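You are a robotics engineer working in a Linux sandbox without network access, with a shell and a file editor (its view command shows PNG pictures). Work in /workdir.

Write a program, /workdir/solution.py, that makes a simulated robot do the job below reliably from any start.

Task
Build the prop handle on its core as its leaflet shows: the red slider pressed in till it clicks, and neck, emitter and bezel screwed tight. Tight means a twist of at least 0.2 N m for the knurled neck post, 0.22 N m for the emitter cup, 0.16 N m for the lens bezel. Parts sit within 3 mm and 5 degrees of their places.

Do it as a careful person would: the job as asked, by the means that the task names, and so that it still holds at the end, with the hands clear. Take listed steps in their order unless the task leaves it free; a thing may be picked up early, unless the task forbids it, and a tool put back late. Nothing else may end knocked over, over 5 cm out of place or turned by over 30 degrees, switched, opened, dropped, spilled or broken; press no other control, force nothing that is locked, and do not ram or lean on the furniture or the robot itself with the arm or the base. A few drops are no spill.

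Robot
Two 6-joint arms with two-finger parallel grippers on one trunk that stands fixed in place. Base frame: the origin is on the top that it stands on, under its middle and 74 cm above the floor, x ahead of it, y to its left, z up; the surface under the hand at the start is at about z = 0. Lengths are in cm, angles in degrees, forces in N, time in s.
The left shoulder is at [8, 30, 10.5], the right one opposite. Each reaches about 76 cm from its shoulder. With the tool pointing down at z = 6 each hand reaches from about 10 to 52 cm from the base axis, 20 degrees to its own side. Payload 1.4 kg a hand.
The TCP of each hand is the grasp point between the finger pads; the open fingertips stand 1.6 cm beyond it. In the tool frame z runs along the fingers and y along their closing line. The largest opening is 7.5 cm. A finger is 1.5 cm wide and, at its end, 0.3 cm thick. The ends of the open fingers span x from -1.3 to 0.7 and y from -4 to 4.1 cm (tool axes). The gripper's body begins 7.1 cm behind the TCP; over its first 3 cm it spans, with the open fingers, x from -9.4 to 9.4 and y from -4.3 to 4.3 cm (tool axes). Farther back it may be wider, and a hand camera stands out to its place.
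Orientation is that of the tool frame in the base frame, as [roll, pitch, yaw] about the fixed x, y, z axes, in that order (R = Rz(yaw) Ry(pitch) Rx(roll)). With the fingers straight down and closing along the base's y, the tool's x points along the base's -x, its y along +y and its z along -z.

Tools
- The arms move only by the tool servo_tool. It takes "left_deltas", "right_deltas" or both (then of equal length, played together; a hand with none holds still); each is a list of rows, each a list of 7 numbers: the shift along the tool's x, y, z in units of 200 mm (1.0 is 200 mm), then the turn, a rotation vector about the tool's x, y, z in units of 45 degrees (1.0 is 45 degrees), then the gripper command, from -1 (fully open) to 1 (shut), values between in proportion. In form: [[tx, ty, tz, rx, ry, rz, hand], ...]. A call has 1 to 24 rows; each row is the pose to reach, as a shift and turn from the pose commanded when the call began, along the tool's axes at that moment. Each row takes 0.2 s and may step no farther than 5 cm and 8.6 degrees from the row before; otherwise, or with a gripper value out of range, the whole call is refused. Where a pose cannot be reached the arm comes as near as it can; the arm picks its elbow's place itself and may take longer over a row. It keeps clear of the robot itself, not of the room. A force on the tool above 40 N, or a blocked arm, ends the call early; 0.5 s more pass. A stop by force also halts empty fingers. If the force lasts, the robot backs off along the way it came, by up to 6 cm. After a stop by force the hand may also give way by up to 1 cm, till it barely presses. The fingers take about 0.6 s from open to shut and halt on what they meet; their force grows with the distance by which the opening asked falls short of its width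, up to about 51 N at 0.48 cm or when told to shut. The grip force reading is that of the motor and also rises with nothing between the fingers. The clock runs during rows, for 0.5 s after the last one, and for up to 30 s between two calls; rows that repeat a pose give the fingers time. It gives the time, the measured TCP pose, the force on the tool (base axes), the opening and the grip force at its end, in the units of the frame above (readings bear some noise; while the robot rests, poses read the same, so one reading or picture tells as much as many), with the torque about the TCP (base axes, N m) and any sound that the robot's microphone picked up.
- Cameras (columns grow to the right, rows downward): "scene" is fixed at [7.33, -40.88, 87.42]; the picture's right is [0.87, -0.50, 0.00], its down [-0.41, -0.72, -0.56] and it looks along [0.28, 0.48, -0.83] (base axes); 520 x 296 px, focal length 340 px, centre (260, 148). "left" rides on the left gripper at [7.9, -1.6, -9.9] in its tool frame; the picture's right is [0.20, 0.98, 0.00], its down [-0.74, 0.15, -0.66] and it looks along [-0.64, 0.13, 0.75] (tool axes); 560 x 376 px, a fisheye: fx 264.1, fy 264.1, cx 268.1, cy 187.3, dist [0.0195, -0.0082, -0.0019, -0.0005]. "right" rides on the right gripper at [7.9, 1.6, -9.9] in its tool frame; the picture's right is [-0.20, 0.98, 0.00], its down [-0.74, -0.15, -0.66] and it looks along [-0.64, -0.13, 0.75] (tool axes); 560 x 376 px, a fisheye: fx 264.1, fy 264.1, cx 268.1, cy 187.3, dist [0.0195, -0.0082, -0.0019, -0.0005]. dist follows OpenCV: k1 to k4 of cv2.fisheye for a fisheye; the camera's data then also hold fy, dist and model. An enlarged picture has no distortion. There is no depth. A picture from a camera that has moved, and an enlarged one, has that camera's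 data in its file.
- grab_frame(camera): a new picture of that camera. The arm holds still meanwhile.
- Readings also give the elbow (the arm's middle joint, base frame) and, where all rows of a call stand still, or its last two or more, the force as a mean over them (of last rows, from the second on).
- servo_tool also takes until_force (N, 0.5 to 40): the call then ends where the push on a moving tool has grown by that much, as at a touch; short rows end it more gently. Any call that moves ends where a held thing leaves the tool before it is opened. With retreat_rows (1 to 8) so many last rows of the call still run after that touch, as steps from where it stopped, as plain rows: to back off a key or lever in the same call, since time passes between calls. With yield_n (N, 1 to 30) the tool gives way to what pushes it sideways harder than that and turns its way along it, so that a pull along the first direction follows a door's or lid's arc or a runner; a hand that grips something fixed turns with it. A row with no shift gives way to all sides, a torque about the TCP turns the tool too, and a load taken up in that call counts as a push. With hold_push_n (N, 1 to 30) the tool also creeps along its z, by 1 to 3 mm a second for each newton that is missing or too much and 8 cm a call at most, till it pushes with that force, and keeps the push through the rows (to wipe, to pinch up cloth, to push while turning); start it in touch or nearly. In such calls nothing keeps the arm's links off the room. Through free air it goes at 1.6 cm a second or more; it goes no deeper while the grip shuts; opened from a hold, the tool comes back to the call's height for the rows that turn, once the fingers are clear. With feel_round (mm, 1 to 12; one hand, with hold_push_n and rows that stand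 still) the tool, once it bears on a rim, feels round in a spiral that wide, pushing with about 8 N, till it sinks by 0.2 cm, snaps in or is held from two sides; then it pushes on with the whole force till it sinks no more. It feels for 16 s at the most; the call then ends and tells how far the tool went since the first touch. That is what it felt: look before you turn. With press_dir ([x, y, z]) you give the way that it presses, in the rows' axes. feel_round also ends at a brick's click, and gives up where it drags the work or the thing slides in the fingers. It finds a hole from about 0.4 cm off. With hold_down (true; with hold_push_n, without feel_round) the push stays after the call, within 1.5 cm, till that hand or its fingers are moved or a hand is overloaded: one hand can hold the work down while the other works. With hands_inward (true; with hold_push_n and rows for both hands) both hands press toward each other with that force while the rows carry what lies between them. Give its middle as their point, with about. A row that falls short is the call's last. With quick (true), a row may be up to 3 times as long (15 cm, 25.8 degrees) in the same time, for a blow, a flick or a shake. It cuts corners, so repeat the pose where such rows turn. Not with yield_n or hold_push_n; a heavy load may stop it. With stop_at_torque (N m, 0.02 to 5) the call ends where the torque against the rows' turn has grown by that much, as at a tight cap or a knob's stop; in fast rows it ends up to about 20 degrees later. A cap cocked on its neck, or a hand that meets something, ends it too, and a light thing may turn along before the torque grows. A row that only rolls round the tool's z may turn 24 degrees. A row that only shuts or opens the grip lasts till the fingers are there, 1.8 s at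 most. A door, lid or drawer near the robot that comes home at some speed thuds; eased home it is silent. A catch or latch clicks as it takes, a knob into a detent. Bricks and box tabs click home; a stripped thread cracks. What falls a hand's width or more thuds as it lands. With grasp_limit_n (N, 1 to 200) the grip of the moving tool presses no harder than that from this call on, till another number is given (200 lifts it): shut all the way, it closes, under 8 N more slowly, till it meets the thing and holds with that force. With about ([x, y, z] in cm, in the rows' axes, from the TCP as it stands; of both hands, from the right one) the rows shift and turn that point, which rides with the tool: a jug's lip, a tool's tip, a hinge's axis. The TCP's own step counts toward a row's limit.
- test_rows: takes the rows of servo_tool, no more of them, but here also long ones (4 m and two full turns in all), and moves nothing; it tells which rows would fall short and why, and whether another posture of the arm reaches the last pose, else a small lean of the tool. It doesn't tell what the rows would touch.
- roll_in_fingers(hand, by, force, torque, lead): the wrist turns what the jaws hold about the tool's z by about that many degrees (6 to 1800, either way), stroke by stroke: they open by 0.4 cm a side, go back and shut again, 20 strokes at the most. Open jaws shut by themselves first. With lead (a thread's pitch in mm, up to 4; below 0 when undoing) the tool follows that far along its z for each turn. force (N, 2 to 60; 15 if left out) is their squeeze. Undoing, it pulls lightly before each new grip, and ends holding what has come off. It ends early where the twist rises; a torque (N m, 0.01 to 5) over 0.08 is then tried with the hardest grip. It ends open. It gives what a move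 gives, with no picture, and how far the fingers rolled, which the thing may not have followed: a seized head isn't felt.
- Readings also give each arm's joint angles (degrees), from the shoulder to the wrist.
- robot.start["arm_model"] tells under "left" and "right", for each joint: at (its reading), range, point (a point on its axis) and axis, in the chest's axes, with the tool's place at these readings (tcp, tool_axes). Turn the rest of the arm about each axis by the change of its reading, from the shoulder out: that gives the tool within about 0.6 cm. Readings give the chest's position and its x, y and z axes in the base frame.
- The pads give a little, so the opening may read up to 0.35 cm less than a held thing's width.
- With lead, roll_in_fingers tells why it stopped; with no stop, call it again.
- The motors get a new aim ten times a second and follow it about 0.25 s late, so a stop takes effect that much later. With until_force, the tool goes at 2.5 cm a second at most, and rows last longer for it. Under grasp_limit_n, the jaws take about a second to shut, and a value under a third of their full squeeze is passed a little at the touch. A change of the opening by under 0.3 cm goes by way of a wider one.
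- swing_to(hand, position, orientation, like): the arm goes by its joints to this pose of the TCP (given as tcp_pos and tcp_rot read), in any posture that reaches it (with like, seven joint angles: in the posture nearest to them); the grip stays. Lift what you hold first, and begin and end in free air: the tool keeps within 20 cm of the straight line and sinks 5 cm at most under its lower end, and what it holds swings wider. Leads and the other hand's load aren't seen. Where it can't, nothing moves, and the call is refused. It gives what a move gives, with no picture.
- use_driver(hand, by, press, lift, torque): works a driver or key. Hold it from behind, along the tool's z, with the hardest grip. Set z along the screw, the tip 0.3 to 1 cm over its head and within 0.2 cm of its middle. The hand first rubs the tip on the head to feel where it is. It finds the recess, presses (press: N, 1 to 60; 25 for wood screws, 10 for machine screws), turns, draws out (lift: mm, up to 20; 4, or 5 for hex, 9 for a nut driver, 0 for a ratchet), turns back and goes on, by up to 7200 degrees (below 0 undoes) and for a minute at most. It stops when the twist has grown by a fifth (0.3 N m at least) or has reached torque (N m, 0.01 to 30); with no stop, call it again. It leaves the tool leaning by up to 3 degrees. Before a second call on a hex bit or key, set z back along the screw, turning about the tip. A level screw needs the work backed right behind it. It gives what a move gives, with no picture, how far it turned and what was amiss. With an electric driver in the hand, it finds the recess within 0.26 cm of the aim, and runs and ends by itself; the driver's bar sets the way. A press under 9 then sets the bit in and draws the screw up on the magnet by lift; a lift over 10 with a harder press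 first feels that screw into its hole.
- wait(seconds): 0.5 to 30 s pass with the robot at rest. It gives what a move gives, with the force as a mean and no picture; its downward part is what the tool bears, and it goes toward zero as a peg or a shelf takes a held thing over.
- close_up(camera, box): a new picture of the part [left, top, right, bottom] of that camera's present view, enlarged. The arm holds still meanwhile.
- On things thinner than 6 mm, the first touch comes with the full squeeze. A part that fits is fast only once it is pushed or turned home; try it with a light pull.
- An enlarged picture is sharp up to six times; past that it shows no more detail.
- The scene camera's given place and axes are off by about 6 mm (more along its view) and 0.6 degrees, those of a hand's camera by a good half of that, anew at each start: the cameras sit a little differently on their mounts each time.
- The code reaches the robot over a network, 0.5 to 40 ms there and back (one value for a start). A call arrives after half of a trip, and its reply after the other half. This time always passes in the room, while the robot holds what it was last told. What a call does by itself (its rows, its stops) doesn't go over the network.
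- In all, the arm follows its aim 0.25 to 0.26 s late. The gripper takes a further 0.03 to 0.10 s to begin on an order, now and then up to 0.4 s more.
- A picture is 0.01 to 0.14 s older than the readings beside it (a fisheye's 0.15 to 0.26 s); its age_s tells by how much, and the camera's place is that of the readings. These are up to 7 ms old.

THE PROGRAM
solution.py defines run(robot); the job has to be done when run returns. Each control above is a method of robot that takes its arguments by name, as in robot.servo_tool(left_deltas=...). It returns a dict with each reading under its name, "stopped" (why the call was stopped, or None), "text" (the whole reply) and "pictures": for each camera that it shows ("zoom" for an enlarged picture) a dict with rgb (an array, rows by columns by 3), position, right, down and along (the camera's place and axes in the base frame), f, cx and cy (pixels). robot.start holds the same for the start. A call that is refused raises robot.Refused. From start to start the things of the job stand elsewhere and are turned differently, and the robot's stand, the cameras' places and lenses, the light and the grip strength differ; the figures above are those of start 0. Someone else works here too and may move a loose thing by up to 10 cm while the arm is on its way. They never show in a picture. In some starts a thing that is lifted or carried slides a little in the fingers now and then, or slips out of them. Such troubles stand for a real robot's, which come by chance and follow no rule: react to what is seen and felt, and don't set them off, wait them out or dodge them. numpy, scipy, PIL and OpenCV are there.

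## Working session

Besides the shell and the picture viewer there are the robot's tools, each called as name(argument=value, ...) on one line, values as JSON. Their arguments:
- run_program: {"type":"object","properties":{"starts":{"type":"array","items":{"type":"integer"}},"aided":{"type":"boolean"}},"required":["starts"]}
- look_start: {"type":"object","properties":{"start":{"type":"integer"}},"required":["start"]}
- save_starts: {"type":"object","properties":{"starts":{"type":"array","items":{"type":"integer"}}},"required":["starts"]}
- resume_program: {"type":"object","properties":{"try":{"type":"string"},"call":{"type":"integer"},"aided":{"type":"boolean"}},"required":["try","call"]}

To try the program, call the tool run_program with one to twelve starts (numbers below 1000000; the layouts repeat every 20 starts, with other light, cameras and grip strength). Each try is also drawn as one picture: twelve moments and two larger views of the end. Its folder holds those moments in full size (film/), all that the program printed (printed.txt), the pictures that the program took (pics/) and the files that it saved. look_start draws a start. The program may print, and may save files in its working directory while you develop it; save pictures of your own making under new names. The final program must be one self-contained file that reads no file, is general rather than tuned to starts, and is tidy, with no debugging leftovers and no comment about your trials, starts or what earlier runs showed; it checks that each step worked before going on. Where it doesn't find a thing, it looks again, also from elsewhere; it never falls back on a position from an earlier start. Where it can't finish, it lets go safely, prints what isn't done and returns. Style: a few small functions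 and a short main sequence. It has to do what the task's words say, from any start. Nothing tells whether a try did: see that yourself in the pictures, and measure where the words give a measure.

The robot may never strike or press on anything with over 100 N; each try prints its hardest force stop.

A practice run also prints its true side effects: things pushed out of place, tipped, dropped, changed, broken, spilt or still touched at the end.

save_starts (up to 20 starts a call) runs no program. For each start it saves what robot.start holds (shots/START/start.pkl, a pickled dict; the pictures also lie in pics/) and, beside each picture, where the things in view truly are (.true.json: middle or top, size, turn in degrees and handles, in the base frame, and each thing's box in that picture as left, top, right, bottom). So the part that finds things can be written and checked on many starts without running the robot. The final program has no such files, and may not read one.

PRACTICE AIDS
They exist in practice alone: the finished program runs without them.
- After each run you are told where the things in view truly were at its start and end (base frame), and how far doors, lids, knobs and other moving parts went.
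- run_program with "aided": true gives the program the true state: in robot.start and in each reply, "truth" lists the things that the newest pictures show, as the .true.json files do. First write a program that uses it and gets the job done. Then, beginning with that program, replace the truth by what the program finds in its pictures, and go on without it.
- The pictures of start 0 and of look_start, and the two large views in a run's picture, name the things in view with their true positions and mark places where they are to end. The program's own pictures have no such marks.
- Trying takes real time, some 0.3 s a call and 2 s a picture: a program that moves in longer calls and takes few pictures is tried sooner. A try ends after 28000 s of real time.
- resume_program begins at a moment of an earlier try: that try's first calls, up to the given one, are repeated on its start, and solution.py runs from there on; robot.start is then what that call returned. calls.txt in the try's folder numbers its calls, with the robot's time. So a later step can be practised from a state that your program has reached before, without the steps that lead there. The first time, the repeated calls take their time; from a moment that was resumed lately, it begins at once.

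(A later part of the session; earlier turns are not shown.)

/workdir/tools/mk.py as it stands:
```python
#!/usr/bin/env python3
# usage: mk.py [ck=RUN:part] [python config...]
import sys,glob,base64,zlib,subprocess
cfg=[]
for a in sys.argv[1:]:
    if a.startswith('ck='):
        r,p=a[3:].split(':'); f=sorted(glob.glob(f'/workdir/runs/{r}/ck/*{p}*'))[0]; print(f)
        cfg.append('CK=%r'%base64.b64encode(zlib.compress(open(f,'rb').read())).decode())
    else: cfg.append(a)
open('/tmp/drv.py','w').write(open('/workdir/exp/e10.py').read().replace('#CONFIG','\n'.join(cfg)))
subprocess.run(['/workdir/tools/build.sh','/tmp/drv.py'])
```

```bash
cd /workdir; cat src/c_arm.py
```

```text
# ---------------------------------------------------------------- the arms

LIMITS = np.array([[-148, -88, 2, -88, 2, -118], [173, 118, 175, 88, 178, 118]], float)
SHOULDER, UPPER_ARM, FOREARM, WRIST, HAND = (6, 30, 10.5), 26.4, (24.5, 0, 6), 7.39, (4.4, 0, 16.64)
MASSES, STIFFNESS = np.array([1.5, 1., .45, .4, .7]), np.radians([80, 80, 80, 20, 10, 10])  # kg; N m a degree
OPEN = 7.5


def leaning(heading, lean):
    """The hand's orientation with its fingers leaning away from straight down, toward heading."""
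    return rot(2, heading) @ rot(1, 180 - lean)


def forward(q, side):
    """The TCP's pose, and a point and the axis of each joint."""
    turret = rot(2, -side * q[0])
    base = np.array(SHOULDER) * [1, side, 1]
    shoulder = base + turret @ [2, 0, 0]
    elbow = shoulder + turret @ rot(1, q[1]) @ [0, 0, UPPER_ARM]
    knuckle = elbow + turret @ rot(1, q[1] + q[2] - 90) @ FOREARM
    pitched = turret @ rot(1, q[1] + q[2] + q[3] - 90)
    wrist = knuckle + pitched @ [WRIST, 0, 0]
    R = pitched @ rot(2, side * (q[4] - 90)) @ rot(0, -side * q[5]) @ rot(1, 90)
    axes = [-side * UP, turret[:, 1], turret[:, 1], turret[:, 1], side * pitched[:, 2], -side * R[:, 2]]
    return pose(wrist + R @ HAND, R), np.array([base, shoulder, elbow, knuckle, wrist, wrist]), np.array(axes)


def inverse(T, side):
    """The joint angles for a pose of the TCP; where the arm is too short, it is stretched toward it."""
    w = T[:3, 3] - T[:3, :3] @ HAND - np.array(SHOULDER) * [1, side, 1]
    azimuth = np.degrees(np.arctan2(w[1], w[0]))
    R = rot(2, -azimuth) @ T[:3, :3]
    pitch = wrapped(np.degrees(np.arctan2(-R[2, 2], R[0, 2])) - 90) + 90
    yaw = np.degrees(np.arcsin(np.clip(R[1, 2], -1, 1)))
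    roll = (rot(1, pitch) @ rot(2, yaw)).T @ R[:, 1]
    x, _, z = rot(2, -azimuth) @ w - [2, 0, 0] - rot(1, pitch) @ [WRIST, 0, 0]
    forearm = np.linalg.norm(FOREARM)
    bend = np.arccos(np.clip((x * x + z * z - UPPER_ARM ** 2 - forearm ** 2) / (2 * UPPER_ARM * forearm), -1, 1))
    q2 = np.degrees(np.arctan2(x, z) - np.arctan2(forearm * np.sin(bend), UPPER_ARM + forearm * np.cos(bend)))
    q3 = np.degrees(bend + np.arctan2(FOREARM[2], FOREARM[0]))
    return np.array([-side * azimuth, q2, q3, pitch - q2 - q3 + 90, 90 + side * yaw,
                     -side * np.degrees(np.arctan2(roll[2], roll[1]))])


def gravity(q, side):
    """The torque of the arm's weight on each joint."""
    T, points, axes = forward(q, side)
    masses = [*(points[1:4] + points[2:5]) / 2, points[4] + 2 * T[:3, 2], apply(T, [-3.5, 0, -9])]
    levers = (np.array(masses)[None] - points[:, None]) * (np.triu(np.ones((6, 5)), -1) * MASSES)[..., None]
    return -.0981 * (np.cross(levers.sum(1), UP) * axes).sum(1)


class Calibration:
    """A Kalman filter on how an arm differs from its readings.

    Its state: each joint's offset, sag under load and play, the camera's seat, and the kit's place from the arm.
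    """
    MEAN = np.r_[np.zeros(6), 0, .05, .1, .55, .65, .3, .1, .07, .07, .07, .04, .04, np.zeros(12)]
    SIGMA = np.r_[1.5, 2, 2, 2, 2, 2.5, .001, .03, .04, .15, .3, .1, np.full(6, .04),
                  .35, .35, .35, np.radians([.35, .35, .35]), 1.2, 1.2, .2, np.radians([.2, .5, .01])]
    REST = np.array([.06, .06, .06, .12, .12, .15])

    def __init__(self, side, lens):
        self.side, self.lens, self.x, self.C = side, lens, self.MEAN.copy(), np.diag(self.SIGMA ** 2)

    def error(self, q, play, x):
        return x[:6] + x[6:12] * gravity(q, self.side) - x[12:18] * play

    def stand(self, x):
        return twist(x[24:], np.array(SHOULDER) * [1, self.side, 1])

    def tool(self, q, play, x=None):
        x = self.x if x is None else x
        return self.stand(x) @ forward(q + self.error(q, play, x), self.side)[0]

    def seat(self, x=None):
        """The camera's displacement on the hand."""
        return twist((self.x if x is None else x)[18:24], self.lens)

    def aim(self, T, play):
        """The joint angles to ask for, so that the TCP truly comes to T."""
        q = inverse(inv(self.stand(self.x)) @ T, self.side)
        return q - self.error(q - self.x[:6], play, self.x)

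    def camera_errors(self, q, play):
        """How the camera's twist depends on the state, and the covariance of what the state leaves unexplained."""
        def camera(x):
            return self.tool(q, play, x) @ self.seat(x) @ pose(self.lens)
        here = camera(self.x)
        J = np.array([twist_between(here, camera(self.x + 1e-4 * e)) / 1e-4 for e in np.eye(len(self.x))]).T
        return J, J[:, :6] * self.REST ** 2 @ J[:, :6].T + spread(.04, .08)

    def learn(self, J, rest, fit):
        """Takes in a fit of bodies to a view: the camera is off by the opposite twist."""
        self.x, self.C = fit.update(self.x, self.C, -J, rest)


@lru_cache(None)
def finger(sign):
    """A finger's shapes, with the tip of its pad at y = 0: a thin wedge and the rib behind it."""
    wedge = [(.66, 0, 1.6), (-.65, 0, 1.6), (.66, .29, 1.6), (-.65, .29, 1.6),
             (.66, .23, -6), (-6.9, .23, -6), (.66, 1.6, -6), (-6.9, .6, -6)]
    rib = [(.66, .04, .6), (-1.3, .04, .6), (.66, .23, -6), (-6.5, .23, -6), (.66, 2.77, -6), (-6.5, 2.3, -6)]
    return [Hull(np.array(corners) * [1, sign, 1]) for corners in (wedge, rib)]


@lru_cache(None)
def hand_spheres(side):
    """Spheres (x, y, z, radius) that cover the shut hand, and how far each moves with the opening."""
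    rows = [(x, y, -8, 2.3, 0) for x in (-1.3, -4.4, -7.4) for y in (-2.6, 0, 2.6)] + [(-4.4, 0, z, 3.6, 0) for z in (-12, -16.6)]
    rows += [(7.9, -1.6 * side, -9.9, 1.9, 0)] + [(x, -.2 * x * side, -11.5 + .15 * x, 1.3, 0) for x in (1, 3, 5)]
    rows += [(x, sign * y, z, .9, sign / 2) for x, z in ((-6.3, -5.3), (-7.7, -5.9), (-9, -6.2)) for y in (1.1, 2) for sign in (-1, 1)]
    for z in (1.6, 1.1, .5, -.2, -1, -2, -3.3, -4.6, -6):
        back = (1.6 - z) / 7.6
        for x in np.linspace(.66, -.65 - 6.25 * back, 3 + int(4 * back)):
            for y in (.23 * back, max(.29 + 1.31 * back, .29 - .414 * z)):
                rows += [(x, sign * y, z, .3 * back, sign / 2) for sign in (-1, 1)]
    return np.array(rows)


class Arm:
    """One arm. Poses are true ones, in the frame of the kit as the cameras see it."""

    def __init__(self, robot, name):
        self.robot, self.name, self.side = robot, name, 1 if name == 'left' else -1
        self.opening, self.play, self.load, self.watching, self.clicked = OPEN, np.zeros(6), None, None, False
        self.barred = []  # postures in which the arm has been kept from going on by the robot's body
        self.read(robot.start)
        self.commanded = self.reading
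        self.fisheye = View(robot.start['pictures'][name])
        self.mount = inv(self.reading) @ self.fisheye.T
        self.model = Calibration(self.side, self.mount[:3, 3])

    def read(self, reply):
        R = Rotation.from_euler('xyz', reply[self.name + '_tcp_rot'], degrees=True).as_matrix()
        self.reading = pose(reply[self.name + '_tcp_pos'], R)
        self.q, self.gap = inverse(self.reading, self.side), reply[self.name + '_finger_gap']
        self.force, self.moment = np.array(reply[self.name + '_contact_force']), np.array(reply[self.name + '_moment'])

    @property
    def T(self):
        return self.model.tool(self.q, self.play)

    @property
    def held(self):
        return self.load.at(self.T @ self.load.T)

    @property
    def target(self):
        return self.model.tool(inverse(self.commanded, self.side), self.play)

    def room(self, T):
        """How many degrees the joint that is nearest to a limit has left at this pose."""
        q = self.model.aim(T, 0)
        return min(*(q - LIMITS[0]), *(LIMITS[1] - q), q[2] - 25, *(np.abs(q - barred).max() - 8 for barred in self.barred))

    def spheres(self, T, gap, load=None):
        """Spheres that cover upper arm (5), forearm (6), wrist and hand at a pose, and the load: a body at its pose in the hand."""
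        hand, (_, joints, axes) = hand_spheres(self.side), forward(self.model.aim(T, 0), self.side)
        shoulder, elbow, knuckle, wrist = apply(self.model.stand(self.model.x), joints[1:5])
        corner = knuckle + rotv(axes[1] * np.arctan2(FOREARM[2], FOREARM[0])) @ unit(elbow - knuckle) * FOREARM[0]
        rows = [np.c_[np.linspace(shoulder, elbow, 5), (7.5, 5, 5, 5, 5.5)],
                np.c_[np.linspace(corner, knuckle, 6), (5.5, 4.5, 4.5, 4.5, 4.5, 4.5)],
                np.c_[np.linspace(knuckle, wrist, 3)[1:] + np.outer((4.5, 6), axes[4] * self.side), (3.6, 4)],
                np.c_[apply(T, hand[:, :3] + np.outer(hand[:, 4], (0, gap, 0))), hand[:, 3]]]
        rows += [[[*apply(T @ load.T, shape.middle), shape.extent]] for shape in (load.shapes[:2] if load else ())]
        return np.concatenate(rows)

    def clearance(self, T, gap, obstacles, load=None, limit=2.):
        """How far the arm keeps from the obstacles and from itself, if that is under limit."""
        upper_arm, spheres = np.split(self.spheres(T, gap, load), [4])
        limit = Spheres(upper_arm - [0, 0, 0, 1.3]).clearance(spheres[7:], limit)
        for obstacle in obstacles:
            limit = obstacle.clearance(spheres, limit)
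            if limit < -.5:
                break
        return limit

    def servo(self, commands, free=True, **options):
        """Plays poses as the motors read them. In free air, the next move makes up for what this one fell short."""
        for first in range(0, len(commands), 24):
            batch = commands[first:first + 24]
            steps = [twist_between(np.eye(4), inv(self.commanded) @ T) for T in batch]
            rows = [[*map(float, x[:3] / 20), *map(float, np.degrees(x[3:]) / 45), 1 - 2 * self.opening / OPEN] for x in steps]
            try:
                reply = self.robot.servo_tool(**{self.name + '_deltas': rows}, **options)
            except self.robot.Refused as refusal:
                raise Trouble(f'a move of the {self.name} arm was refused: {refusal}')
            reply['stopped'] = reply['stopped'] or ('out of reach' if 'out of reach' in reply['text'] else None)
            before = self.q
            self.read(reply)
            self.barred += [self.q] * ("robot's body" in reply['text'])
            self.clicked |= any(sound in reply['text'].partition('heard:')[2] for sound in ('click', 'snap'))
            for change in np.diff([before, *([self.q] if reply['stopped'] else [inverse(T, self.side) for T in batch])], axis=0):
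                self.play = np.clip(self.play + change / .7, -1, 1)
            self.commanded = self.reading if reply['stopped'] else batch[-1]
            if reply['stopped']:
                break
        if free and np.linalg.norm(self.force) < 5:
            self.commanded = twist(.6 * twist_between(self.commanded, self.reading), self.commanded[:3, 3]) @ self.commanded
        return reply

    def command(self, T):
        return forward(self.model.aim(T, self.play), self.side)[0]

    def follow(self, poses, step=4., turn=7., rest=0, **options):
        """Moves through poses along straight lines, in rows of at most step cm and turn degrees."""
        commands, here = [], self.target
        for T in poses:
            x = twist_between(here, T)
            n = int(np.ceil(max(np.linalg.norm(x[:3]) / step, np.degrees(np.linalg.norm(x[3:])) / turn, 1e-3)))
            commands += [self.command(twist(x * k / n, here[:3, 3]) @ here) for k in range(1, n + 1)]
            here = T
        return self.servo(commands + commands[-1:] * rest, **options)

    def settle(self, T, tolerance=.06):
        """Goes to a pose nearby, till the readings agree with it."""
        for _ in range(4):
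            self.follow([T], step=1.5, rest=1)
            if np.linalg.norm(self.T[:3, 3] - T[:3, 3]) < tolerance:
                break

    def press(self, T, force):
        """Presses straight down at a pose: the command lies as far off as the soft joints give way."""
        q = self.model.aim(T, self.play)
        _, points, axes = forward(q, self.side)
        torques = (np.cross(T[:3, 3] - points, -force * UP) * axes).sum(1) / 100
        self.servo([forward(q + torques * (1 / STIFFNESS + self.model.x[6:12]), self.side)[0]] * 3, free=False)

    def grip(self, opening, **options):
        self.opening = float(np.clip(opening, 0, OPEN))
        return self.servo([self.commanded], free=False, **options)

    def holds(self):
        return abs(self.gap - width_of(self.load.name, inv(self.load.T))) < .4

    def rest(self):
        """Stands still for so long that a picture shows the present pose."""
        self.servo([self.commanded] * 2, free=False)

    def fingers(self, T=None, gap=None):
        T, gap = self.T if T is None else T, self.gap if gap is None else gap
        return [Body('finger', finger(sign), T @ pose((0, sign * gap / 2, 0))) for sign in (-1, 1)]

    def look(self, point=None, radius=0.):
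        """A view from the hand's camera: the whole of it, or enlarged to radius cm round a point."""
        seated = self.T @ self.model.seat()
        if point is None:
            return View(self.robot.grab_frame(camera=self.name)['pictures'][self.name], seated @ self.mount)
        self.fisheye.T = seated @ self.mount
        half = np.clip(self.fisheye.f * np.arctan2(radius, np.linalg.norm(point - self.fisheye.eye)), 36, 180)
        middle = np.clip(self.fisheye.project(point), half, self.fisheye.size - half)
        box = [int(v) for v in (*(middle - half), *(middle + half))]
        return View(self.robot.close_up(camera=self.name, box=box)['pictures']['zoom'], seated @ self.mount)

    def register(self, view, bodies, blockers=(), enough=.4, doubt=.03):
        """Fits a view to bodies whose places are known within doubt, and learns from it. Gives the fit if it is good."""
        J, rest = self.model.camera_errors(self.q, self.play)
        rest = rest + spread(doubt, doubt)
        fit = Fit([view], bodies, view.eye, J @ self.model.C @ J.T + rest, blockers)
        if fit.score < enough:
            return None
        self.model.learn(J, rest, fit)
        view.T = inv(fit.motion) @ view.T
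        return fit

    def find_fingers(self):
        """Learns the camera's seat from where it sees the open fingers."""
        view = self.look(apply(self.T, [0, 0, 0]), 5.5)
        view.T = inv(self.T) @ view.T
        J, rest = np.eye(len(self.model.x))[18:24], spread(.02, .3)
        fit = Fit([view], self.fingers(np.eye(4)), view.eye, J @ self.model.C @ J.T)
        if fit.score > .3:
            self.model.learn(J, rest, fit)
        return fit.score > .3
```

```bash
cd /workdir; cat src/d_kit.py
```

```text
# ---------------------------------------------------------------- the kit

def ring(radius, height, chamfer=.08, hole=.46):
    return Lathe((hole, 0), (radius - chamfer, 0), (radius, chamfer), (radius, height - chamfer),
                 (radius - chamfer, height), (hole, height), (hole, 0))


def fin(radius):
    return Lathe((.46, 0), (.85, 0), (.85, .2), (radius - .06, .2), (radius, .26), (radius, .74), (radius - .06, .8),
                 (.85, .8), (.85, 1), (.46, 1), (.46, 0))


def post(top):
    """The profile of a post with a threaded end."""
    return (.395, top - 1.42), (.365, top - 1.4), (.365, top - .2), (.3, top), (0, top)


def bar(x, y, foot, top, chamfer):
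    """A block of these half sizes with bevelled edges, and a chamfer at its foot."""
    levels = (foot, chamfer), (foot + chamfer, 0), (top - .02, 0), (top, .02)
    return Hull([(sx * (x - inset - bevel), sy * (y - inset - .02 + bevel), z)
                 for z, inset in levels for bevel, sx, sy in product((0, .02), (-1, 1), (-1, 1))])


def wire(corners, height, radius):
    """Straight pieces of round wire that lie level, from corner to corner."""
    pieces = []
    for a, b in zip(np.array(corners), np.array(corners[1:])):
        side = np.r_[unit(b - a)[::-1] * [-1, 1], 0]
        section = [radius * (side * np.cos(t) + UP * np.sin(t)) for t in np.linspace(0, 2 * np.pi, 12, endpoint=False)]
        pieces.append(Hull([np.r_[end, height] + s for end in (a, b) for s in section]))
    return pieces


SHAPES = {
    'belt ring': [ring(1.75, .5), *wire([(-.71, -1.4), (-.83, -3), (-.47, -3.34), (.47, -3.34), (.83, -3), (.71, -1.4)], .25, .17)],
    'collar': [ring(1.98, 1, .09)],
    'leather ring': [ring(1.735, 1.6, .12)],
    'brass spacer': [ring(1.8, .5)],
    'housing': [ring(1.75, 4.2), block((-3.12, -1.42), (-1.04, 1.04), (1.45, 4.18)),
                block((-2.83, -2.08), (-.75, .75), (4.17, 4.19), hollow=True)],
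    'slider': [bar(.34, .7, .05, 2, .1), bar(.31, .69, 2, 3.6, .02)],
    'copper ring': [ring(1.75, .7, .15)],
    'neck': [Lathe((0, 0), (1.28, 0), (1.34, .06), (1.34, 1.74), (1.28, 1.8), (.395, 1.8), *post(5.8))],
    'small fin': [fin(1.5)],
    'medium fin': [fin(1.9)],
    'large fin': [fin(2.3)],
    'cup': [Lathe((0, 0), (1.22, 0), (1.28, .06), (1.28, .6), (2.06, 1.28), (2.06, 2.42), (2.01, 2.57), (1.66, 2.57),
                  (1.66, 3.16), (1.42, 3.16), (1.42, 1.8), (0, 1.8))],
    'lamp': [Lathe((0, 0), (1.28, 0), (1.345, .07), (1.345, 2.2), (1.245, 2.3), (.99, 2.3), (.93, 2.24), (.93, 1.7), (0, 1.7))],
    'lens': [Lathe((0, 0), (.79, 0), (.88, .09), (.88, .52), (.79, .61), (1.305, .61), (1.325, .63), (1.325, 1.38), (1.02, 1.38),
                   (1.02, 1.69), (.76, 1.92), (.4, 2.02), (0, 2.08))],
    'bezel': [Lathe((1.75, 1), (1.75, 0), (2.07, 0), (2.14, .08), (2.14, 2.62), (2.07, 2.7), (1.1, 2.7), (1.1, 2.3), (1.75, 2.3),
                    (1.75, 1))],
    'core': [Lathe((0, 3.6), (.395, 3.6), *post(19.05))],
    'holder': [Lathe((0, 1.2), (4, 1.2), (4, 2.9), (3.8, 3.1), (0, 3.1))],
    'peg': [Lathe((0, 1.2), (.88, 1.2), (.88, 2), (.37, 2), (.37, 3.3), (0, 3.3))],
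    'slider rest': [block((-1.16, 1.16), (-1.55, 1.55), (1.2, 2.35))],
    'lens rest': [block((-1.6, 1.6), (-1.6, 1.6), (1.2, 2))],
    'board': [block((-13.3, 38), (-43, 43), (0, 1.2))],
    'leaflet': [Hull([(x, y, z) for x, z in ((19.1, 1.2), (37, 30.5), (38, 1.2)) for y in (-21.5, 21.5)])],
    'table and walls': [block((-99, 99), (-99, 99), (-9, 0)), block((39, 60), (-99, 99), (0, 99)),
                        block((-99, 99), (-80, -57), (0, 99))],
    'trunk': [Lathe((0, 0), (6.3, 0), (6.3, 8), (4, 11), (4, 70), (0, 70))],
    'shoulder': [Lathe((0, 0), (4.3, 0), (4.3, 5), (6.3, 8), (6.3, 20), (0, 20)), block((-4.5, 4.3), (-10.8, 10.8), (0, 1.2))],
}
# The leaflet: the parts in their order, and the height of each one's foot on the core.
LEAFLET = [('belt ring', 3.6), ('collar', 4.1), ('leather ring', 5.1), ('brass spacer', 6.7), ('leather ring', 7.2),
           ('brass spacer', 8.8), ('leather ring', 9.3), ('brass spacer', 10.9), ('leather ring', 11.4), ('housing', 13),
           ('slider', 15.2), ('copper ring', 17.2), ('neck', 17.9), ('small fin', 19.7), ('medium fin', 20.7),
           ('large fin', 21.7), ('cup', 22.7), ('lamp', 24.5), ('lens', 26.2), ('bezel', 25.2)]
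# Where the parts wait, on the kit's board. Lamp, lens and bezel lie anywhere.
PEGS = [('belt ring', 0, 11), ('collar', 7.8, 26), ('leather ring', -7.8, 18.5), ('leather ring', 7.8, 11),
        ('leather ring', 0, 18.5), ('leather ring', 7.8, 18.5), ('brass spacer', 0, 33.5), ('brass spacer', -7.8, 26),
        ('brass spacer', -7.8, 11), ('housing', 0, 26), ('copper ring', -7.8, -26.6), ('small fin', -7.8, -11),
        ('medium fin', 7.8, -26.6), ('large fin', 0, -11), ('neck', 0, -18.8), ('cup', 7.8, -18.8)]
# How high above its foot a part is gripped, and its width there.
GRIPS = {'belt ring': (.25, 3.35), 'collar': (.5, 3.8), 'leather ring': (.9, 3.3), 'brass spacer': (.25, 3.4),
         'housing': (3.8, 3.35), 'slider': (3.1, 1.4), 'copper ring': (.45, 3.3), 'neck': (1.85, 2.65),
         'small fin': (.55, 3), 'medium fin': (.55, 3.8), 'large fin': (.55, 4.6), 'cup': (2, 4.2), 'lamp': (2, 2.7),
         'lens': (1.35, 2.67), 'bezel': (1.9, 4.25)}
# Gripped across, along their x, two parts have another middle and width.
ACROSS = {'housing': (-.73, 4.78), 'slider': (0, .58)}
CLOCKED = ('belt ring', 'housing', 'slider')
TWO_SIDED = ('belt ring', 'collar', 'leather ring', 'brass spacer', 'copper ring', 'small fin', 'medium fin', 'large fin')
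# A screwed part's pitch (cm), the least twist that makes it tight (N m), and the step (degrees) by which it is tightened.
SCREWED = {'neck': (.125, .2, 4), 'cup': (.125, .22, 4), 'bezel': (.15, .16, 3)}
# Tightening drags the rings on the core clockwise, so these go on turned back by as many degrees.
DRAG = {'belt ring': 2, 'housing': 8.5}
BOARD, PEG, HOLDER, THREAD = 1.2, 2., 3.1, .5
# The board's colour (see chroma), and how the parts' colours differ from it; the others are grey.
BOARD_COLOUR, GREY = (.11, .03, -.14), (-.2, 0, .2)
COLOURS = {'leather ring': (.15, -.07, -.08), 'brass spacer': (.21, .17, -.38), 'neck': (.29, .17, -.46), 'slider': (.62, -.29, -.33),
           'copper ring': (.33, 0, -.33), 'lamp': (-.55, -.05, .6), 'lens': (-.42, .35, .07), 'bezel': (.37, -.04, -.33)}


def body(name, p):
    return Body(name, SHAPES[name], pose(p))


class Kit:
    """What is known of the things: the parts that wait, the stack on the core, and what stands fixed."""

    def __init__(self, middle):
        def at(name, x=0., y=0., z=0.):
            return body(name, np.r_[middle, 0] + (x, y, z))
        self.parts = [at(name, x, y, PEG) for name, x, y in PEGS] + [at('slider', 7.8, -11, BOARD)]
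        self.holder, self.board, self.stack = at('holder', -.8, .07), at('board'), [at('core', -.8, .07)]
        self.fittings = [self.holder, at('slider rest', 7.8, -11), at('lens rest', 0, -26.6)] + [at('peg', x, y) for _, x, y in PEGS]
        self.room = [self.board, at('leaflet'), at('table and walls'), body('trunk', (0, 0, 0))]
        self.room += [body('shoulder', np.array(SHOULDER) * [1, side, 0]) for side in (1, -1)]

    def ground(self, points, overhang=0.):
        """The height of the board or the table under some points."""
        corners = self.board.p + self.board.shapes[0].corners
        return BOARD * ((points > corners.min(0) - overhang) & (points < corners.max(0) + overhang))[..., :2].all(-1)

    def on_core(self, part):
        return np.linalg.norm((part.p - self.stack[0].p)[:2]) < 1

    def floor(self, point, overhang):
        """The same under one point, unless that is over the core's holder."""
        return HOLDER if np.linalg.norm((point - self.holder.p)[:2]) < 4 + overhang else self.ground(point, overhang)

    def levelled(self, part, eye):
        """A part that is seen to stand about upright on table, board or peg is taken to stand exactly so."""
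        pegs = [PEG for fitting in self.fittings[2:] if np.linalg.norm((fitting.p - part.p)[:2]) < 1.5]
        floor = min((0, BOARD, *pegs), key=lambda z: abs(z - part.p[2]))
        if part.tilt > 6 or abs(floor - part.p[2]) > .9:
            return part
        middle = part.middle + (eye - part.middle) * (floor - part.p[2]) / (eye - part.middle)[2]
        return part.at(pose((*middle[:2], floor), rot(2, heading_of(part.T))))

    def missing(self):
        """The names of the parts that neither wait at a known place nor sit on the core."""
        names = [name for name, _ in LEAFLET]
        for part in self.parts + self.stack[1:]:
            names.remove(part.name)
        return set(names)

    def seat(self, name, height):
        """The next part's pose on the stack, and how far above that it enters."""
        if name == 'slider':
            housing = self.stack[-1]
            return housing.T @ pose((-2.45, 0, height - housing.p[2])), housing.p[2] + housing.height - height
        top = max(part.p[2] + part.height for part in self.stack)
        return self.stack[0].T @ pose(height * UP, rot(2, DRAG.get(name, 0))), top - height

    def free_places(self):
        """Level places on board and table with room for a part and the fingers."""
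        places = np.array(list(product(range(14, 54, 3), range(-45, 48, 3), [0])), float)
        places[:, 2] = self.ground(places, 3)
        things = self.obstacles(self.board)
        return [place for place in places[places[:, 2] == self.ground(places, -3)]
                if all(thing.clearance(np.array([[*place + 3.6 * UP, 3.5], [*place + 2 * UP, 1.9]]), 0) >= 0 for thing in things)]

    def landmarks(self):
        return self.parts + self.stack + [self.holder]

    def obstacles(self, but=None):
        return [thing for thing in self.room + self.stack + self.parts + self.fittings if thing is not but]


def chroma(logs):
    """The logarithms of a colour's channels, less their mean."""
    return logs - logs.mean(-1, keepdims=True)


def background(logs, seen):
    """The smooth colours of a surface that is seen at some cells of a grid, without what lies on it."""
    median = np.median(logs[seen], axis=0)
    weight = np.float32(seen & (np.linalg.norm(chroma(logs - median), axis=-1) < .2) & (np.abs(logs - median).mean(-1) < .6))
    return (cv2.blur(logs * weight[..., None], (45, 45)) + .01 * median) / (cv2.blur(weight, (45, 45))[..., None] + .01)


def strangers(view, kit, blockers, names, cell=.3):
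    """Where a view shows something in the colour of one of these parts, before board or table: the largest first."""
    grid = np.stack(np.meshgrid(np.arange(-3, 66, cell), np.arange(-57, 60, cell), [0], indexing='ij'), -1)[:, :, 0]
    grid[..., 2] = kit.ground(grid) + .1
    free, on_board = np.linalg.norm(grid - view.eye, axis=-1) < 50, grid[..., 2] > BOARD
    free[free] = unhidden(view, grid[free], [*blockers, *kit.obstacles()])
    free = cv2.erode(free.astype(np.uint8), np.ones((3, 3))) > 0
    if (free & on_board).sum() < 100:
        return []
    logs = 2 * np.log(sample(cv2.GaussianBlur(view.tones, (0, 0), .7), view.project(grid).clip(0, view.size - 1)))
    board = background(logs, free & on_board)
    usual = np.where(on_board[..., None], board, background(logs, free & ~on_board) if (free & ~on_board).any() else board)
    change, found = np.linalg.norm(chroma(logs - usual), axis=-1), []
    odd = free & (change + .3 * np.abs((logs - usual).mean(-1)) > .27)
    for name in names:
        misfit = np.linalg.norm(chroma(logs - board) - COLOURS.get(name, GREY), axis=-1)
        mask = cv2.morphologyEx((odd & (misfit < np.minimum(change, .4))).astype(np.uint8), cv2.MORPH_CLOSE, np.ones((3, 3)))
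        count, labels = cv2.connectedComponents(cv2.morphologyEx(mask, cv2.MORPH_OPEN, np.ones((3, 3))))
        blobs = [grid[labels == label] for label in range(1, count)]
        found += [(len(blob), name, blob.mean(0)) for blob in blobs if 1.5 < len(blob) * cell ** 2 < 70]
    return [blob[1:] for blob in sorted(found, key=lambda blob: -blob[0])]


@lru_cache(None)
def corners_of(name, first=0):
    """Points whose hull covers a part's shapes, from the first on."""
    turns = [rot(2, degrees) for degrees in range(0, 360, 15)]
    return np.concatenate([shape.corners if isinstance(shape, Hull) else [R @ (r, 0, z) for R in turns for r, z in shape.profile]
                           for shape in SHAPES[name][first:]])


def resting(name, R, place):
    """A part that is turned by R and stands with its middle over a place."""
    corners = corners_of(name) @ R.T
    return Body(name, SHAPES[name], pose(place - [*(corners.min(0) + corners.max(0))[:2] / 2, corners[:, 2].min()], R))


def attitudes(name):
    """Ways in which a part may lie, some 15 degrees apart; the slider lies on one of its faces."""
    if name == 'slider':
        return [rot(2, yaw) @ R for yaw in range(0, 360, 6) for R in (np.eye(3), rot(0, 90), rot(1, 90))]
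    return [rot(2, yaw) @ rot(1, tilt) @ rot(2, spin) for tilt in range(0, 91 if name in TWO_SIDED else 181, 15)
            for yaw in np.linspace(0, 360, max(1, round(24 * np.sin(np.radians(tilt)))), endpoint=False)
            for spin in range(0, 360, 15 if name in CLOCKED else 360)]


def candidates(view, name, spot, kit, scale):
    """The poses of a part, resting about in line with a spot, whose outlines match a view best."""
    matcher, slope, found = Matcher(view, scale / 9, 20), (view.eye - spot) / (view.eye - spot)[2], []
    for R in attitudes(name):
        rise = np.ptp(corners_of(name) @ R[2]) / 2
        ground = kit.floor(spot + slope * (rise + BOARD / 2 - spot[2]), .5)
        middle = spot + slope * (rise + ground - spot[2])
        part = resting(name, R, middle - rise * UP)
        _, pixels, normals, _ = outline(view, [part], spacing=scale / 6)
        distinct = np.unique(pixels * 4 // scale @ (1, 999), return_index=True)[1]
        match = (matcher.match(pixels[distinct], normals[distinct]) - .15) * (len(distinct) + 8)
        shift = np.array(np.unravel_index(match.argmax(), match.shape)[::-1]) - 20
        ray = view.ray(view.project(middle) + shift * matcher.shrink)
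        found.append((match.max(), part.at(pose(view.eye + ray * (middle - view.eye)[2] / ray[2] - middle) @ part.T)))
    return [part for _, part in sorted(found, key=lambda candidate: -candidate[0])[:24]]


def refit(view, part, shift, turn, blockers):
    """A part as it fits a view near its given pose, and the fit."""
    fit = Fit([view], [part], part.middle, spread(shift, turn), blockers, guesses=2)
    return part.at(fit.motion @ part.T), fit


def evidence(trial):
    """How much speaks for a part and its fit: the edges that are found count for it, the others against it."""
    return trial[1].count * (trial[1].score - (.38 if trial[0].tilt < 30 else .44))


def coloured(view, part, blockers):
    """Whether what a view shows within a part's outline has its colour rather than the board's."""
    pixels = outline(view, [part], blockers)[1]
    if not len(pixels):
        return False
    seen = chroma(2 * np.log(sample(view.tones, (.85 * pixels + .15 * pixels.mean(0))[None])[0])) - BOARD_COLOUR
    return np.mean(np.linalg.norm(seen - COLOURS.get(part.name, GREY), axis=1) < np.linalg.norm(seen, axis=1)) > .3


def improved(view, parts, blockers, rounds, turns=(0, 0, 180)):
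    """The best fit that is found from some poses of a part, by nudging the best ones and turning them over."""
    trials, random = [refit(view, part, .3, 5, blockers) for part in parts], np.random.default_rng(0)
    for count in range(rounds, 0, -1):
        for (part, _), turn in product(sorted(trials, key=evidence)[-count:], turns):
            nudge = twist(random.normal(size=6) * [.1, .1, .1, .07, .07, .07] * (turn == 0), part.middle)
            trials.append(refit(view, part.at(nudge @ part.T @ twist([0, 0, 0, np.radians(turn), 0, 0], part.height / 2 * UP)), .3, 5, blockers))
    return max(trials, key=evidence)


def share_in_sight(view, part, blockers):
    return len(outline(view, [part], blockers)[0]) / (len(outline(view, [part])[0]) + 1)


def recognise(view, name, spot, kit, blockers, guess=None):
    """A part as it lies, if a view shows it in line with a spot. A guess at it is kept unless another way fits better."""
    scale, blockers = view.f / np.linalg.norm(view.eye - spot), [*blockers, *kit.obstacles(guess)]
    if guess and share_in_sight(view, guess, blockers) < .4:
        return guess
    small = view.shrunk(max(1, scale / 22))
    best = improved(small, candidates(view, name, spot, kit, scale), blockers, 4, (0, 0, 180 * (name not in TWO_SIDED)))
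    ends_alike = name in ('lamp', 'bezel') and abs(angle(best[0].T[:3, 2], view.eye - best[0].middle) - 90) < 15
    if guess:
        trial = improved(small, [guess], blockers, 2, (0, 0))
        best = trial if ends_alike or evidence(trial) > .7 * evidence(best) else best
    elif ends_alike or share_in_sight(view, best[0], blockers) < .55:
        return None
    if evidence(best) > 16 and (best[1].score > .65 or best[1].score > .5 and coloured(view, best[0], blockers)):
        return kit.levelled(refit(view, best[0], .1, 2, blockers)[0], view.eye)
    return None
```

```bash
cd /workdir; cat src/e_plan.py; cat exp/e10.py; cat tools/dbg.py; cat tools/build.sh
```

```text
# ---------------------------------------------------------------- planning moves

PAD = 1.1  # a part is gripped so far beyond the TCP
STEP = 7.2  # five such turns lead from one flat of a part to the next


def gripping(name, heading, lean, skew):
    """The hand's pose in the frame of a part that it grips."""
    middle = ACROSS[name][0] if name in ACROSS and heading % 180 == 90 else 0
    return pose((middle, 0, GRIPS[name][0]), rot(2, heading) @ rot(0, skew) @ leaning(0, lean)) @ pose((0, 0, -PAD))


def squared(load, grasp):
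    """A part in the hand as the closing fingers leave it: midway between them, and with its axis along their faces."""
    pad, axis = apply(load.T @ grasp, PAD * UP), load.T[:3, 2]
    return load.at(twist(np.r_[0, -pad[1], 0, np.cross(axis, unit(axis * [1, 0, 1]))], pad) @ load.T)


def above(T, distance):
    """A pose of the hand from which it comes down on to T, square to its closing line."""
    return pose(distance * unit(UP - T[2, 1] * T[:3, 1])) @ T


def is_across(name, grasp):
    return name in ACROSS and abs(grasp[0, 1]) > .995


def width_of(name, grasp):
    """How wide a part is between the fingers."""
    return (ACROSS if is_across(name, grasp) else GRIPS)[name][1]


def bearing(arm, p):
    """The heading from the arm's shoulder to a point."""
    return np.degrees(np.arctan2(p[1] - SHOULDER[1] * arm.side, p[0] - SHOULDER[0]))


def fits(arm, poses, gap, obstacles, margin=.15, room=4):
    return all(arm.room(T) > room for T in poses) and all(arm.clearance(T, gap, obstacles, limit=margin) >= margin for T in poses)


def reaches(arm, kit, part, grasp):
    """Whether the open fingers can come down round a part with this grasp, and close on it alone."""
    G, width = above(part.T @ grasp, .15), width_of(part.name, grasp)
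    if len(part.shapes) > 1 and isinstance(part.shapes[0], Lathe) and not is_across(part.name, grasp):
        lug = [Body('lug', [Hull(corners_of(part.name, 1))], part.T)]
        if not (fits(arm, [G], width, lug, .05) and fits(arm, [G], width + 1.6, lug, .35)):
            return False
    others = kit.obstacles(part)
    return fits(arm, [G, above(G, 2), above(G, 4)], width + 1.6, others, .1, 2.5) and fits(arm, [G], width, others, -.1, 2.5)


def grasps(arms, kit, part, leans, skews, best_slant, whim):
    """Arms and grasps with which a part can be taken as it lies: the handiest first, give or take whim."""
    options, random = [], np.random.default_rng(whim)
    for heading, lean, skew in product(range(-180, 180, 90 if part.name == 'slider' else 9), leans, skews):
        G = part.T @ gripping(part.name, heading, lean, skew)
        tips = apply(G, list(product((-.66, .66), np.array([-.5, .5]) * (width_of(part.name, inv(part.T) @ G) + 2.2), [1.6])))
        floors = [part.p[2] + .1 if kit.on_core(part) else kit.floor(tip, .2) for tip in tips]
        lift, slant = max(0, *(floors - tips[:, 2])), angle(G[:3, 2], -UP)
        if lift < .7 and abs(G[2, 1]) < .4 and slant < 62:
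            cost = 3 * abs(slant - best_slant) + 100 * (lift + abs(G[2, 1])) + 5 * abs(skew) + 25 * (heading % 36 != 18) + 15 * (heading % 2)
            for arm in arms:
                folded = max(0, -30 - inverse(G, arm.side)[1])
                effort = abs(wrapped(heading_of(G) - bearing(arm, part.p))) - 3 * arm.side * part.p[1] + 4 * folded
                options.append((cost + effort + 40 * whim * random.random(), arm, inv(part.T) @ above(G, lift)))
    return ((arm, grasp) for _, arm, grasp in sorted(options, key=lambda option: option[0]) if reaches(arm, kit, part, grasp))


def seats_for(arm, kit, name, grasp, seat, entry):
    """The widest range of turns of a seat, clockwise and a STEP apart, to which an arm can bring a part with this grasp."""
    def works(turn, heights):
        way = [raised(seat @ pose(R=rot(2, turn)), dz) @ grasp for dz in heights]
        return fits(arm, way, width_of(name, grasp) + 1, kit.obstacles(), .05, 5)

    natural, entering = bearing(arm, seat[:3, 3]) - heading_of(seat @ grasp), (entry + 2.5, entry, max(entry - 1.5, 0))
    turns = [0] if name in CLOCKED else natural - STEP * np.arange(-10, 11)
    good = np.array([turn for turn in turns if works(turn, (0, THREAD) if name in SCREWED else entering)])
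    good = max(np.split(good, np.flatnonzero(np.diff(good) < -1.5 * STEP) + 1), key=len)
    return [seat @ pose(R=rot(2, turn)) for turn in good] if len(good) and works(good[len(good) // 2], entering) else []


def plan(arms, kit, part, seat, entry, whim):
    """An arm and a grasp that take a part as it lies and bring it to its seat, and the seats that they reach; or None."""
    hopeless = set()
    for arm, grasp in grasps(arms, kit, part, range(25, 65, 5), [0], 55 if kit.on_core(part) else 40, whim):
        kind = arm.name, *np.round(grasp[0 if part.name in CLOCKED else 2, :3], 3)
        seats = [] if kind in hopeless else seats_for(arm, kit, part.name, grasp, seat, entry)
        if len(seats) > (10 if part.name in SCREWED else 0 if part.name in CLOCKED else 3):
            return arm, grasp, seats
        hopeless.add(kind)
    return None


def placings(arm, kit, load, places, whim, anyhow=False):
    """A held part as an arm can put it down for either arm: upright, else lying with its top toward that arm, else anyhow."""
    options, grasp, random, done = [], inv(load.T), np.random.default_rng(whim), set()
    for (i, place), side in product(enumerate(places), (1, -1)):
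        own, taker = (np.array(SHOULDER) * [[1, arm.side, 0], [1, side, 0]] - place * [1, 1, 0])
        strains = np.abs(np.linalg.norm([own, taker], axis=1) - 35)
        for turn, lean in product(range(-90, 91, 30), range(-45, 46, 15)) if strains.max() < 11 else ():
            R = leaning(bearing(arm, place) + turn, lean) @ load.T[:3, :3]
            tilt, cost = angle(R[:, 2], UP), .2 * abs(turn) + strains.mean() + 5 * whim * random.random()
            if tilt < (50 if load.name in TWO_SIDED else 25) and load.name != 'slider':
                options.append((cost + tilt, (i, 0), R))
            elif abs(tilt - 90) < 20 and load.name not in TWO_SIDED:
                options.append((cost + 60 + abs(tilt - 90) + angle(R[:, 2], taker), (i, side), R))
            elif anyhow:
                options.append((cost + 300, (i, side), R))
    for _, kind, R in sorted(options, key=lambda option: option[0]):
        part = None if kind in done else resting(load.name, R, places[kind[0]])
        if part and fits(arm, [raised(part.T, dz) @ grasp for dz in (.5, 4)], width_of(load.name, grasp) + 1.2, kit.obstacles(), .1):
            done.add(kind)
            yield part


def settled(part, kit):
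    """How a part that is put down a little aslant will come to rest."""
    axis = part.T[:3, 2]
    turn = np.cross(axis, np.sign(axis[2]) * UP if abs(axis[2]) > .6 else unit(axis * [1, 1, 0]))
    return resting(part.name, rotv(unit(turn) * np.arcsin(np.linalg.norm(turn))) @ part.T[:3, :3],
                   np.r_[part.middle[:2], kit.ground(part.middle)])


def hands_at(arm, corners, spacing=1.5):
    """The hand's poses on the way through some sets of joint angles."""
    poses = []
    for a, b in zip(corners, corners[1:]):
        n = int(np.abs(b - a) @ [.8, .8, .7, .4, .3, .15] / spacing / 1.3) + 1
        poses += [arm.model.tool(q, 0) for q in np.linspace(a, b, n + 1)[1:]]
    return poses


def route(arm, goal, obstacles, load=None):
    """A way by the joints to a pose that keeps clear of the obstacles: the shortest of some random ones."""
    ends, gap, random = (arm.target, goal), max(arm.gap, arm.opening), np.random.default_rng(0)
    first, last = (arm.model.aim(T, 0) for T in ends)
    spare = [arm.clearance(T, gap, obstacles, load) - .1 for T in ends]

    def clear(T):
        need = min(1.5, *(s + .25 * np.linalg.norm((T - end)[:3, 3]) for s, end in zip(spare, ends)))
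        return arm.clearance(T, gap, obstacles, load, need) >= need

    def detour(size):
        shares = np.sort(random.uniform(0, 1, random.integers(1, 3)))
        offset = size * (random.normal(size=6) * [1, .7, .7, 1, 1, .5] + [0, -1, -.3, .5, 0, 0])
        return [first, *(np.clip(first + s * (last - first) + offset, *(LIMITS + [[6], [-6]])) for s in shares), last]

    ways = [[first, last]] + [detour(size) for size in np.linspace(3, 28, 400)]
    for way in sorted(ways, key=lambda way: np.linalg.norm(np.diff(way, axis=0) * [1, 1, 1, .5, .4, .2], axis=1).sum()):
        poses = hands_at(arm, way)
        if all(clear(T) for start in (2, 0, 1, 3) for T in poses[start::4]):
            return hands_at(arm, way, 3.)
    raise Trouble(f'the {arm.name} arm finds no free way')



import re
START=int((re.findall(r'start(\d+)',os.getcwd()) or [-1])[-1])
DROPS={}; TURNS={}; SLIPS={}
CK=None; UPTO=20
#CONFIG
_run=run
def print(*a,**k):
    import builtins; builtins.print(*a,**k)
    if not k: TRACE('SAY',*a)
say=print
def run(robot):
    robot=Spy(robot); TRACE('cwd',os.getcwd(),START); drops=list(DROPS.get(START,())); rnd=np.random.default_rng(abs(START))
    wrap(Workshop,'tighten',lambda w,r,b,dt,a,*k:TRACE('TIGHT',r,k[-1]))
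    def before(w,name,z): TAG[0]=name; TRACE('MOUNT',name,robot.last['time'],'cpu',round(time.process_time()),'wall',round(time.time()-T0)); dump(w,name.split()[0])
    def after(w,r,b,dt,name,z):
        if robot.truth and name in SCREWED: things(w,w.other(w.worker),w.kit.stack[0].p+(z-6)*UP,('belt','housing',name),14)
    T0=time.time(); wrap(Workshop,'mount',after,before)
    _travel=Workshop.travel
    def travel(w,arm,goal,**k):
        if arm.load and arm.load.name in drops:
            drops.remove(arm.load.name); way=route(arm,goal,w.around(arm),arm.load); arm.follow(way[:max(1,int(len(way)*rnd.uniform(.2,.75)))]); arm.grip(arm.gap+1); arm.grip(0)
            raise Trouble(f'test drop of the {arm.load.name} at {arm.T[:3,3]}')
        return _travel(w,arm,goal,**k)
    Workshop.travel=travel
    turns=dict(TURNS.get(START,{})); _leave=Workshop.leave; slips=list(SLIPS.get(START,())); _down=Workshop.lead_down
    def leave(w,arm,seat):
        if arm.load.name in turns:
            P=arm.T@arm.load.T; arm.follow([P@pose(R=rot(2,turns.pop(arm.load.name)))@inv(arm.load.T)],turn=3,rest=2); say('test turn')
        return _leave(w,arm,seat)
    def down(w,arm,seat,*a):
        _down(w,arm,seat,*a)
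        if arm.load.name in slips: slips.remove(arm.load.name); raise Trouble('test trouble after leading down')
    Workshop.leave=leave; Workshop.lead_down=down
    global UPTO
    if isinstance(UPTO,dict): UPTO=UPTO[START]
    try:
        if CK:
            w=undump(robot,pickle.loads(zlib.decompress(base64.b64decode(CK))))
            for step in LEAFLET[len(w.kit.stack)-1:UPTO]: w.mount(*step)
            for arm in w.arms: w.park(arm)
        elif UPTO<20:
            w=Workshop(robot); w.survey()
            for step in LEAFLET[:UPTO]: w.mount(*step)
        else: _run(robot)
    except Exception:
        import traceback; say(traceback.format_exc()[-600:])
    robot.grab_frame(camera='scene'); TRACE('END',robot.last['time'],'cpu',round(time.process_time()),'wall',round(time.time()-T0))

# ======== development hooks
import pickle, time, os
np.set_printoptions(precision=2,suppress=True,linewidth=200)
LOG=[]; NFIT=[0]; TAG=['']; NCALL=[0]
def draw(view,bodies,blockers=(),col=(255,0,255),im=None,scale=1):
    if im is None: im=cv2.resize(view.rgb,None,fx=scale,fy=scale,interpolation=cv2.INTER_CUBIC)
    for u in outline(view,bodies,blockers,5/scale)[1]: cv2.circle(im,tuple(np.round(((u+.5)*scale-.5)*16).astype(int)),10,col,-1,shift=4)
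    return im
def slim(v):
    w=copy.copy(v); w.rgb=cv2.imencode('.png',v.rgb)[1]; w.tones=w.gradients=None; return w.__dict__
def bslim(bs): return [(b.name,b.T.copy()) for b in bs if hasattr(b,'name')]
_init=Fit.__init__
def _fit(self,views,bodies,origin,C,blockers=(),*a,**k):
    t=time.process_time(); _init(self,views,bodies,origin,C,blockers,*a,**k)
    if OFFLINE: return
    os.makedirs('fits',exist_ok=True); n=NFIT[0]; NFIT[0]+=1
    ims=[draw(v,self.moved(self.x),blockers) for v in views]; h=max(i.shape[0] for i in ims)
    im=np.hstack([np.pad(i if i.shape[0]==296 else i[::-1,::-1],((0,h-i.shape[0]),(0,0),(0,0))) for i in ims])[...,::-1].copy()
    name=bodies[0].name if len(bodies)==1 else f'{len(bodies)} bodies'
    cv2.putText(im,f'{n} c{NCALL[0]} {TAG[0]} {name} s={self.score:.2f}',(3,14),0,.5,(0,255,255),1); cv2.imwrite(f'fits/{n:03d}.jpg',im)
    pickle.dump(dict(views=[slim(v) for v in views],bodies=bslim(bodies),origin=origin,C=C,blockers=bslim(blockers),x=self.x,score=self.score),open(f'fits/{n:03d}.pkl','wb'))
    TRACE(f'fit {n} {name} s={self.score:.2f} x={self.x[:3]} {np.degrees(self.x[3:])} cpu {time.process_time()-t:.1f}')
Fit.__init__=_fit
OFFLINE=False
def TRACE(*a):
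    with open('trace.txt','a') as f: print(f'[{NCALL[0]}]',*a,file=f)
def say(*a): print(*a); TRACE(*a)
class Spy:
    def __init__(s,robot): s.robot=robot; s.start=robot.start; s.Refused=robot.Refused; s.last=robot.start; s.truth={}
    def __getattr__(s,k):
        f=getattr(s.robot,k)
        def g(**kw):
            NCALL[0]+=1; r=f(**kw)
            if r.get('truth'): s.truth=r['truth']
            if 'time' in r and 'left_tcp_pos' in r:
                s.last=r; n='left' if 'left_deltas' in kw or kw.get('hand')=='left' else 'right'
                extra=[l for l in r['text'].split('\n') if not l.startswith(('left_','right_','time','chest')) and 'joints allow' not in l]
                TRACE(k,n[0],len(kw.get(n+'_deltas',())),{a:b for a,b in kw.items() if 'deltas' not in a} or '','t',r['time'],'p',r[n+'_tcp_pos'],'F',r[n+'_contact_force'],'M',r[n+'_moment'],'gap',r[n+'_finger_gap'],r[n+'_finger_force'],'|',r['stopped'] or '',' '.join(extra)[:400])
            return r
        return g
def save(): pickle.dump(LOG,open('log.pkl','wb'))
import base64,zlib
def truth(robot,name,near):
    ts=robot.truth; ts=ts['things'] if isinstance(ts,dict) and 'things' in ts else ts
    ts=[t for t in ts if name.split()[0] in t['name'] and not (name=='lens' and 'bezel' in t['name'])]
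    if ts: t=min(ts,key=lambda t:np.linalg.norm(np.array(t['centre'])-near)); return (t['centre'],t['yaw'],t['tilt'])
def wrap(cls,name,after=None,before=None):
    f=getattr(cls,name)
    def g(self,*a,**k):
        b=before(self,*a,**k) if before else None
        t=time.process_time(); r=f(self,*a,**k)
        if after: after(self,r,b,time.process_time()-t,*a,**k)
        return r
    setattr(cls,name,g)
def _meas(w,r,b,dt,arm,point,doubt):
    P=arm.T@arm.load.T; x=twist_between(b,P); tr=truth(w.robot,arm.load.name,point)
    TRACE('MEASURE',arm.load.name,'seen',r,'change',x[:3],np.degrees(x[3:]),'at',P[:3,3]-w.kit.stack[0].p,'tilt',round(angle(P[:3,2],UP),1),tr or '')
wrap(Workshop,'measure',_meas,lambda w,arm,*a:arm.T@arm.load.T)
wrap(Workshop,'plan',lambda w,r,b,dt,part,*a:TRACE('NOPLAN',part.name,part.p,round(dt,1)) if r is None else TRACE('CHOOSE',part.name,r[0].name,'heading',round(heading_of(part.T@r[1])),'lean',round(180-angle(r[1][:3,2],UP)),'cpu',round(dt,1)))
wrap(Workshop,'travel',lambda w,r,b,dt,arm,goal,**k:TRACE('TRAVEL',arm.name,goal[:3,3],round(heading_of(goal)),'cpu',round(dt,1)))
wrap(Workshop,'lead_down',lambda w,r,b,dt,arm,seat,*a:TRACE('DOWN',arm.load.name,(arm.T@arm.load.T)[:3,3]-seat[:3,3],a))
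wrap(Workshop,'check_seat',lambda w,r,b,dt,arm,**k:TRACE('SEAT',w.kit.stack[-1].name,round(heading_of(w.kit.stack[-1].T),1),truth(w.robot,w.kit.stack[-1].name,w.kit.stack[-1].p) or ''))
wrap(Workshop,'set_down',lambda w,r,b,dt,arm:TRACE('SETDOWN',arm.T[:3,3],'cpu',round(dt,1)))
wrap(Workshop,'pick',None,lambda w,arm,part,g:TRACE('PICK',part.name,arm.name,part.middle,'tilt',round(part.tilt),'heading',round(heading_of(part.T@g)),'slant',round(angle((part.T@g)[:3,2],-UP)),'lean',round(180-angle(g[:3,2],UP))))
def things(w,eye,point,keys,r=7):
    eye.look(point,r); ts=w.robot.truth; ts=ts['things'] if isinstance(ts,dict) and 'things' in ts else ts
    TRACE('TRUTH',[(t['name'],t['centre'],t['yaw'],t['tilt']) for t in ts if any(k in t['name'] for k in keys)])
_rec=recognise
def recognise(view,name,spot,kit,blockers,guess=None):
    global OFFLINE
    was,OFFLINE=OFFLINE,True; t=time.process_time(); p=_rec(view,name,spot,kit,blockers,guess); OFFLINE=was
    if not was:
        os.makedirs('rec',exist_ok=True); pickle.dump(dict(view=slim(view),name=name,spot=spot,K=kit.board.p[:2],parts=bslim([q for q in kit.parts if q is not guess]),guess=guess and guess.T,blockers=bslim(blockers),stack=bslim(kit.stack)),open(f'rec/{NCALL[0]:04d}.pkl','wb'))
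        cv2.imwrite(f'rec/{NCALL[0]:04d}.jpg',draw(view,[p] if p else [body('peg',spot-2*UP)],blockers)[::-1,::-1,::-1])
        TRACE('RECOGNISE',name,spot,p and (p.middle,round(angle(p.T[:3,2],UP))),'cpu',round(time.process_time()-t,1))
    return p
wrap(Arm,'servo',lambda a,r,b,dt,commands,**k:LOG.append(dict(n=NCALL[0],side=a.side,cmd=inverse(commands[-1],a.side),q=a.q,F=a.force,M=a.moment,stopped=r['stopped'],opt=k,T=a.T,gap=a.gap)))
def dump(w,extra=None):
    B=lambda bs:[(b.name,b.T,b.loose) for b in bs]
    d=dict(K=w.kit.board.p[:2],parts=B(w.kit.parts),stack=B(w.kit.stack),n=NCALL[0],extra=extra,worker=w.arms.index(w.worker),arms=[])
    for a in w.arms:
        e={k:v for k,v in a.__dict__.items() if k not in('robot','fisheye','model','load')}
        e['fish']={k:v for k,v in a.fisheye.__dict__.items() if k not in('rgb','tones','gradients')}; e['model']=a.model.__dict__; d['arms'].append(e)
    os.makedirs('ck',exist_ok=True); pickle.dump(d,open(f'ck/{NCALL[0]:04d}_{extra}.pkl','wb'))
def undump(robot,d):
    def B(l):
        out=[Body(n,SHAPES[n],T) for n,T,_ in l]
        for b,x in zip(out,l): b.loose=x[2]
        return out
    arms=[]
    for e in d['arms']:
        a=Arm.__new__(Arm); a.__dict__.update(e); a.robot=robot; a.fisheye=View.__new__(View); a.fisheye.__dict__.update(e['fish'])
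        a.model=Calibration.__new__(Calibration); a.model.__dict__.update(e['model']); a.load=None; a.barred=e.get('barred',[]); arms.append(a)
    global Arm_
    init=Arm.__init__; it=iter(arms); Arm.__init__=lambda s,*a:s.__dict__.update(next(it).__dict__); w=Workshop(robot); Arm.__init__=init
    w.kit=Kit(d['K']); w.kit.parts,w.kit.stack=B(d['parts']),B(d['stack']); NCALL[0]=d['n']; w.worker=w.arms[d['worker']]
    return w
#!/bin/bash
# usage: build.sh [experiment.py]
cd /workdir; cat src/*.py tools/dbg.py > tools/lib.py; cat tools/lib.py $1 > solution.py; python3 -m py_compile solution.py
```

```bash
cd /workdir; cp -r src /tmp/src_bak8; tools/mk.py; tail -45 solution.py | grep -n "DROPS=\|UPTO="
```

```text
1:DROPS={}; TURNS={}; SLIPS={}
2:CK=None; UPTO=20
33:    if isinstance(UPTO,dict): UPTO=UPTO[START]
```

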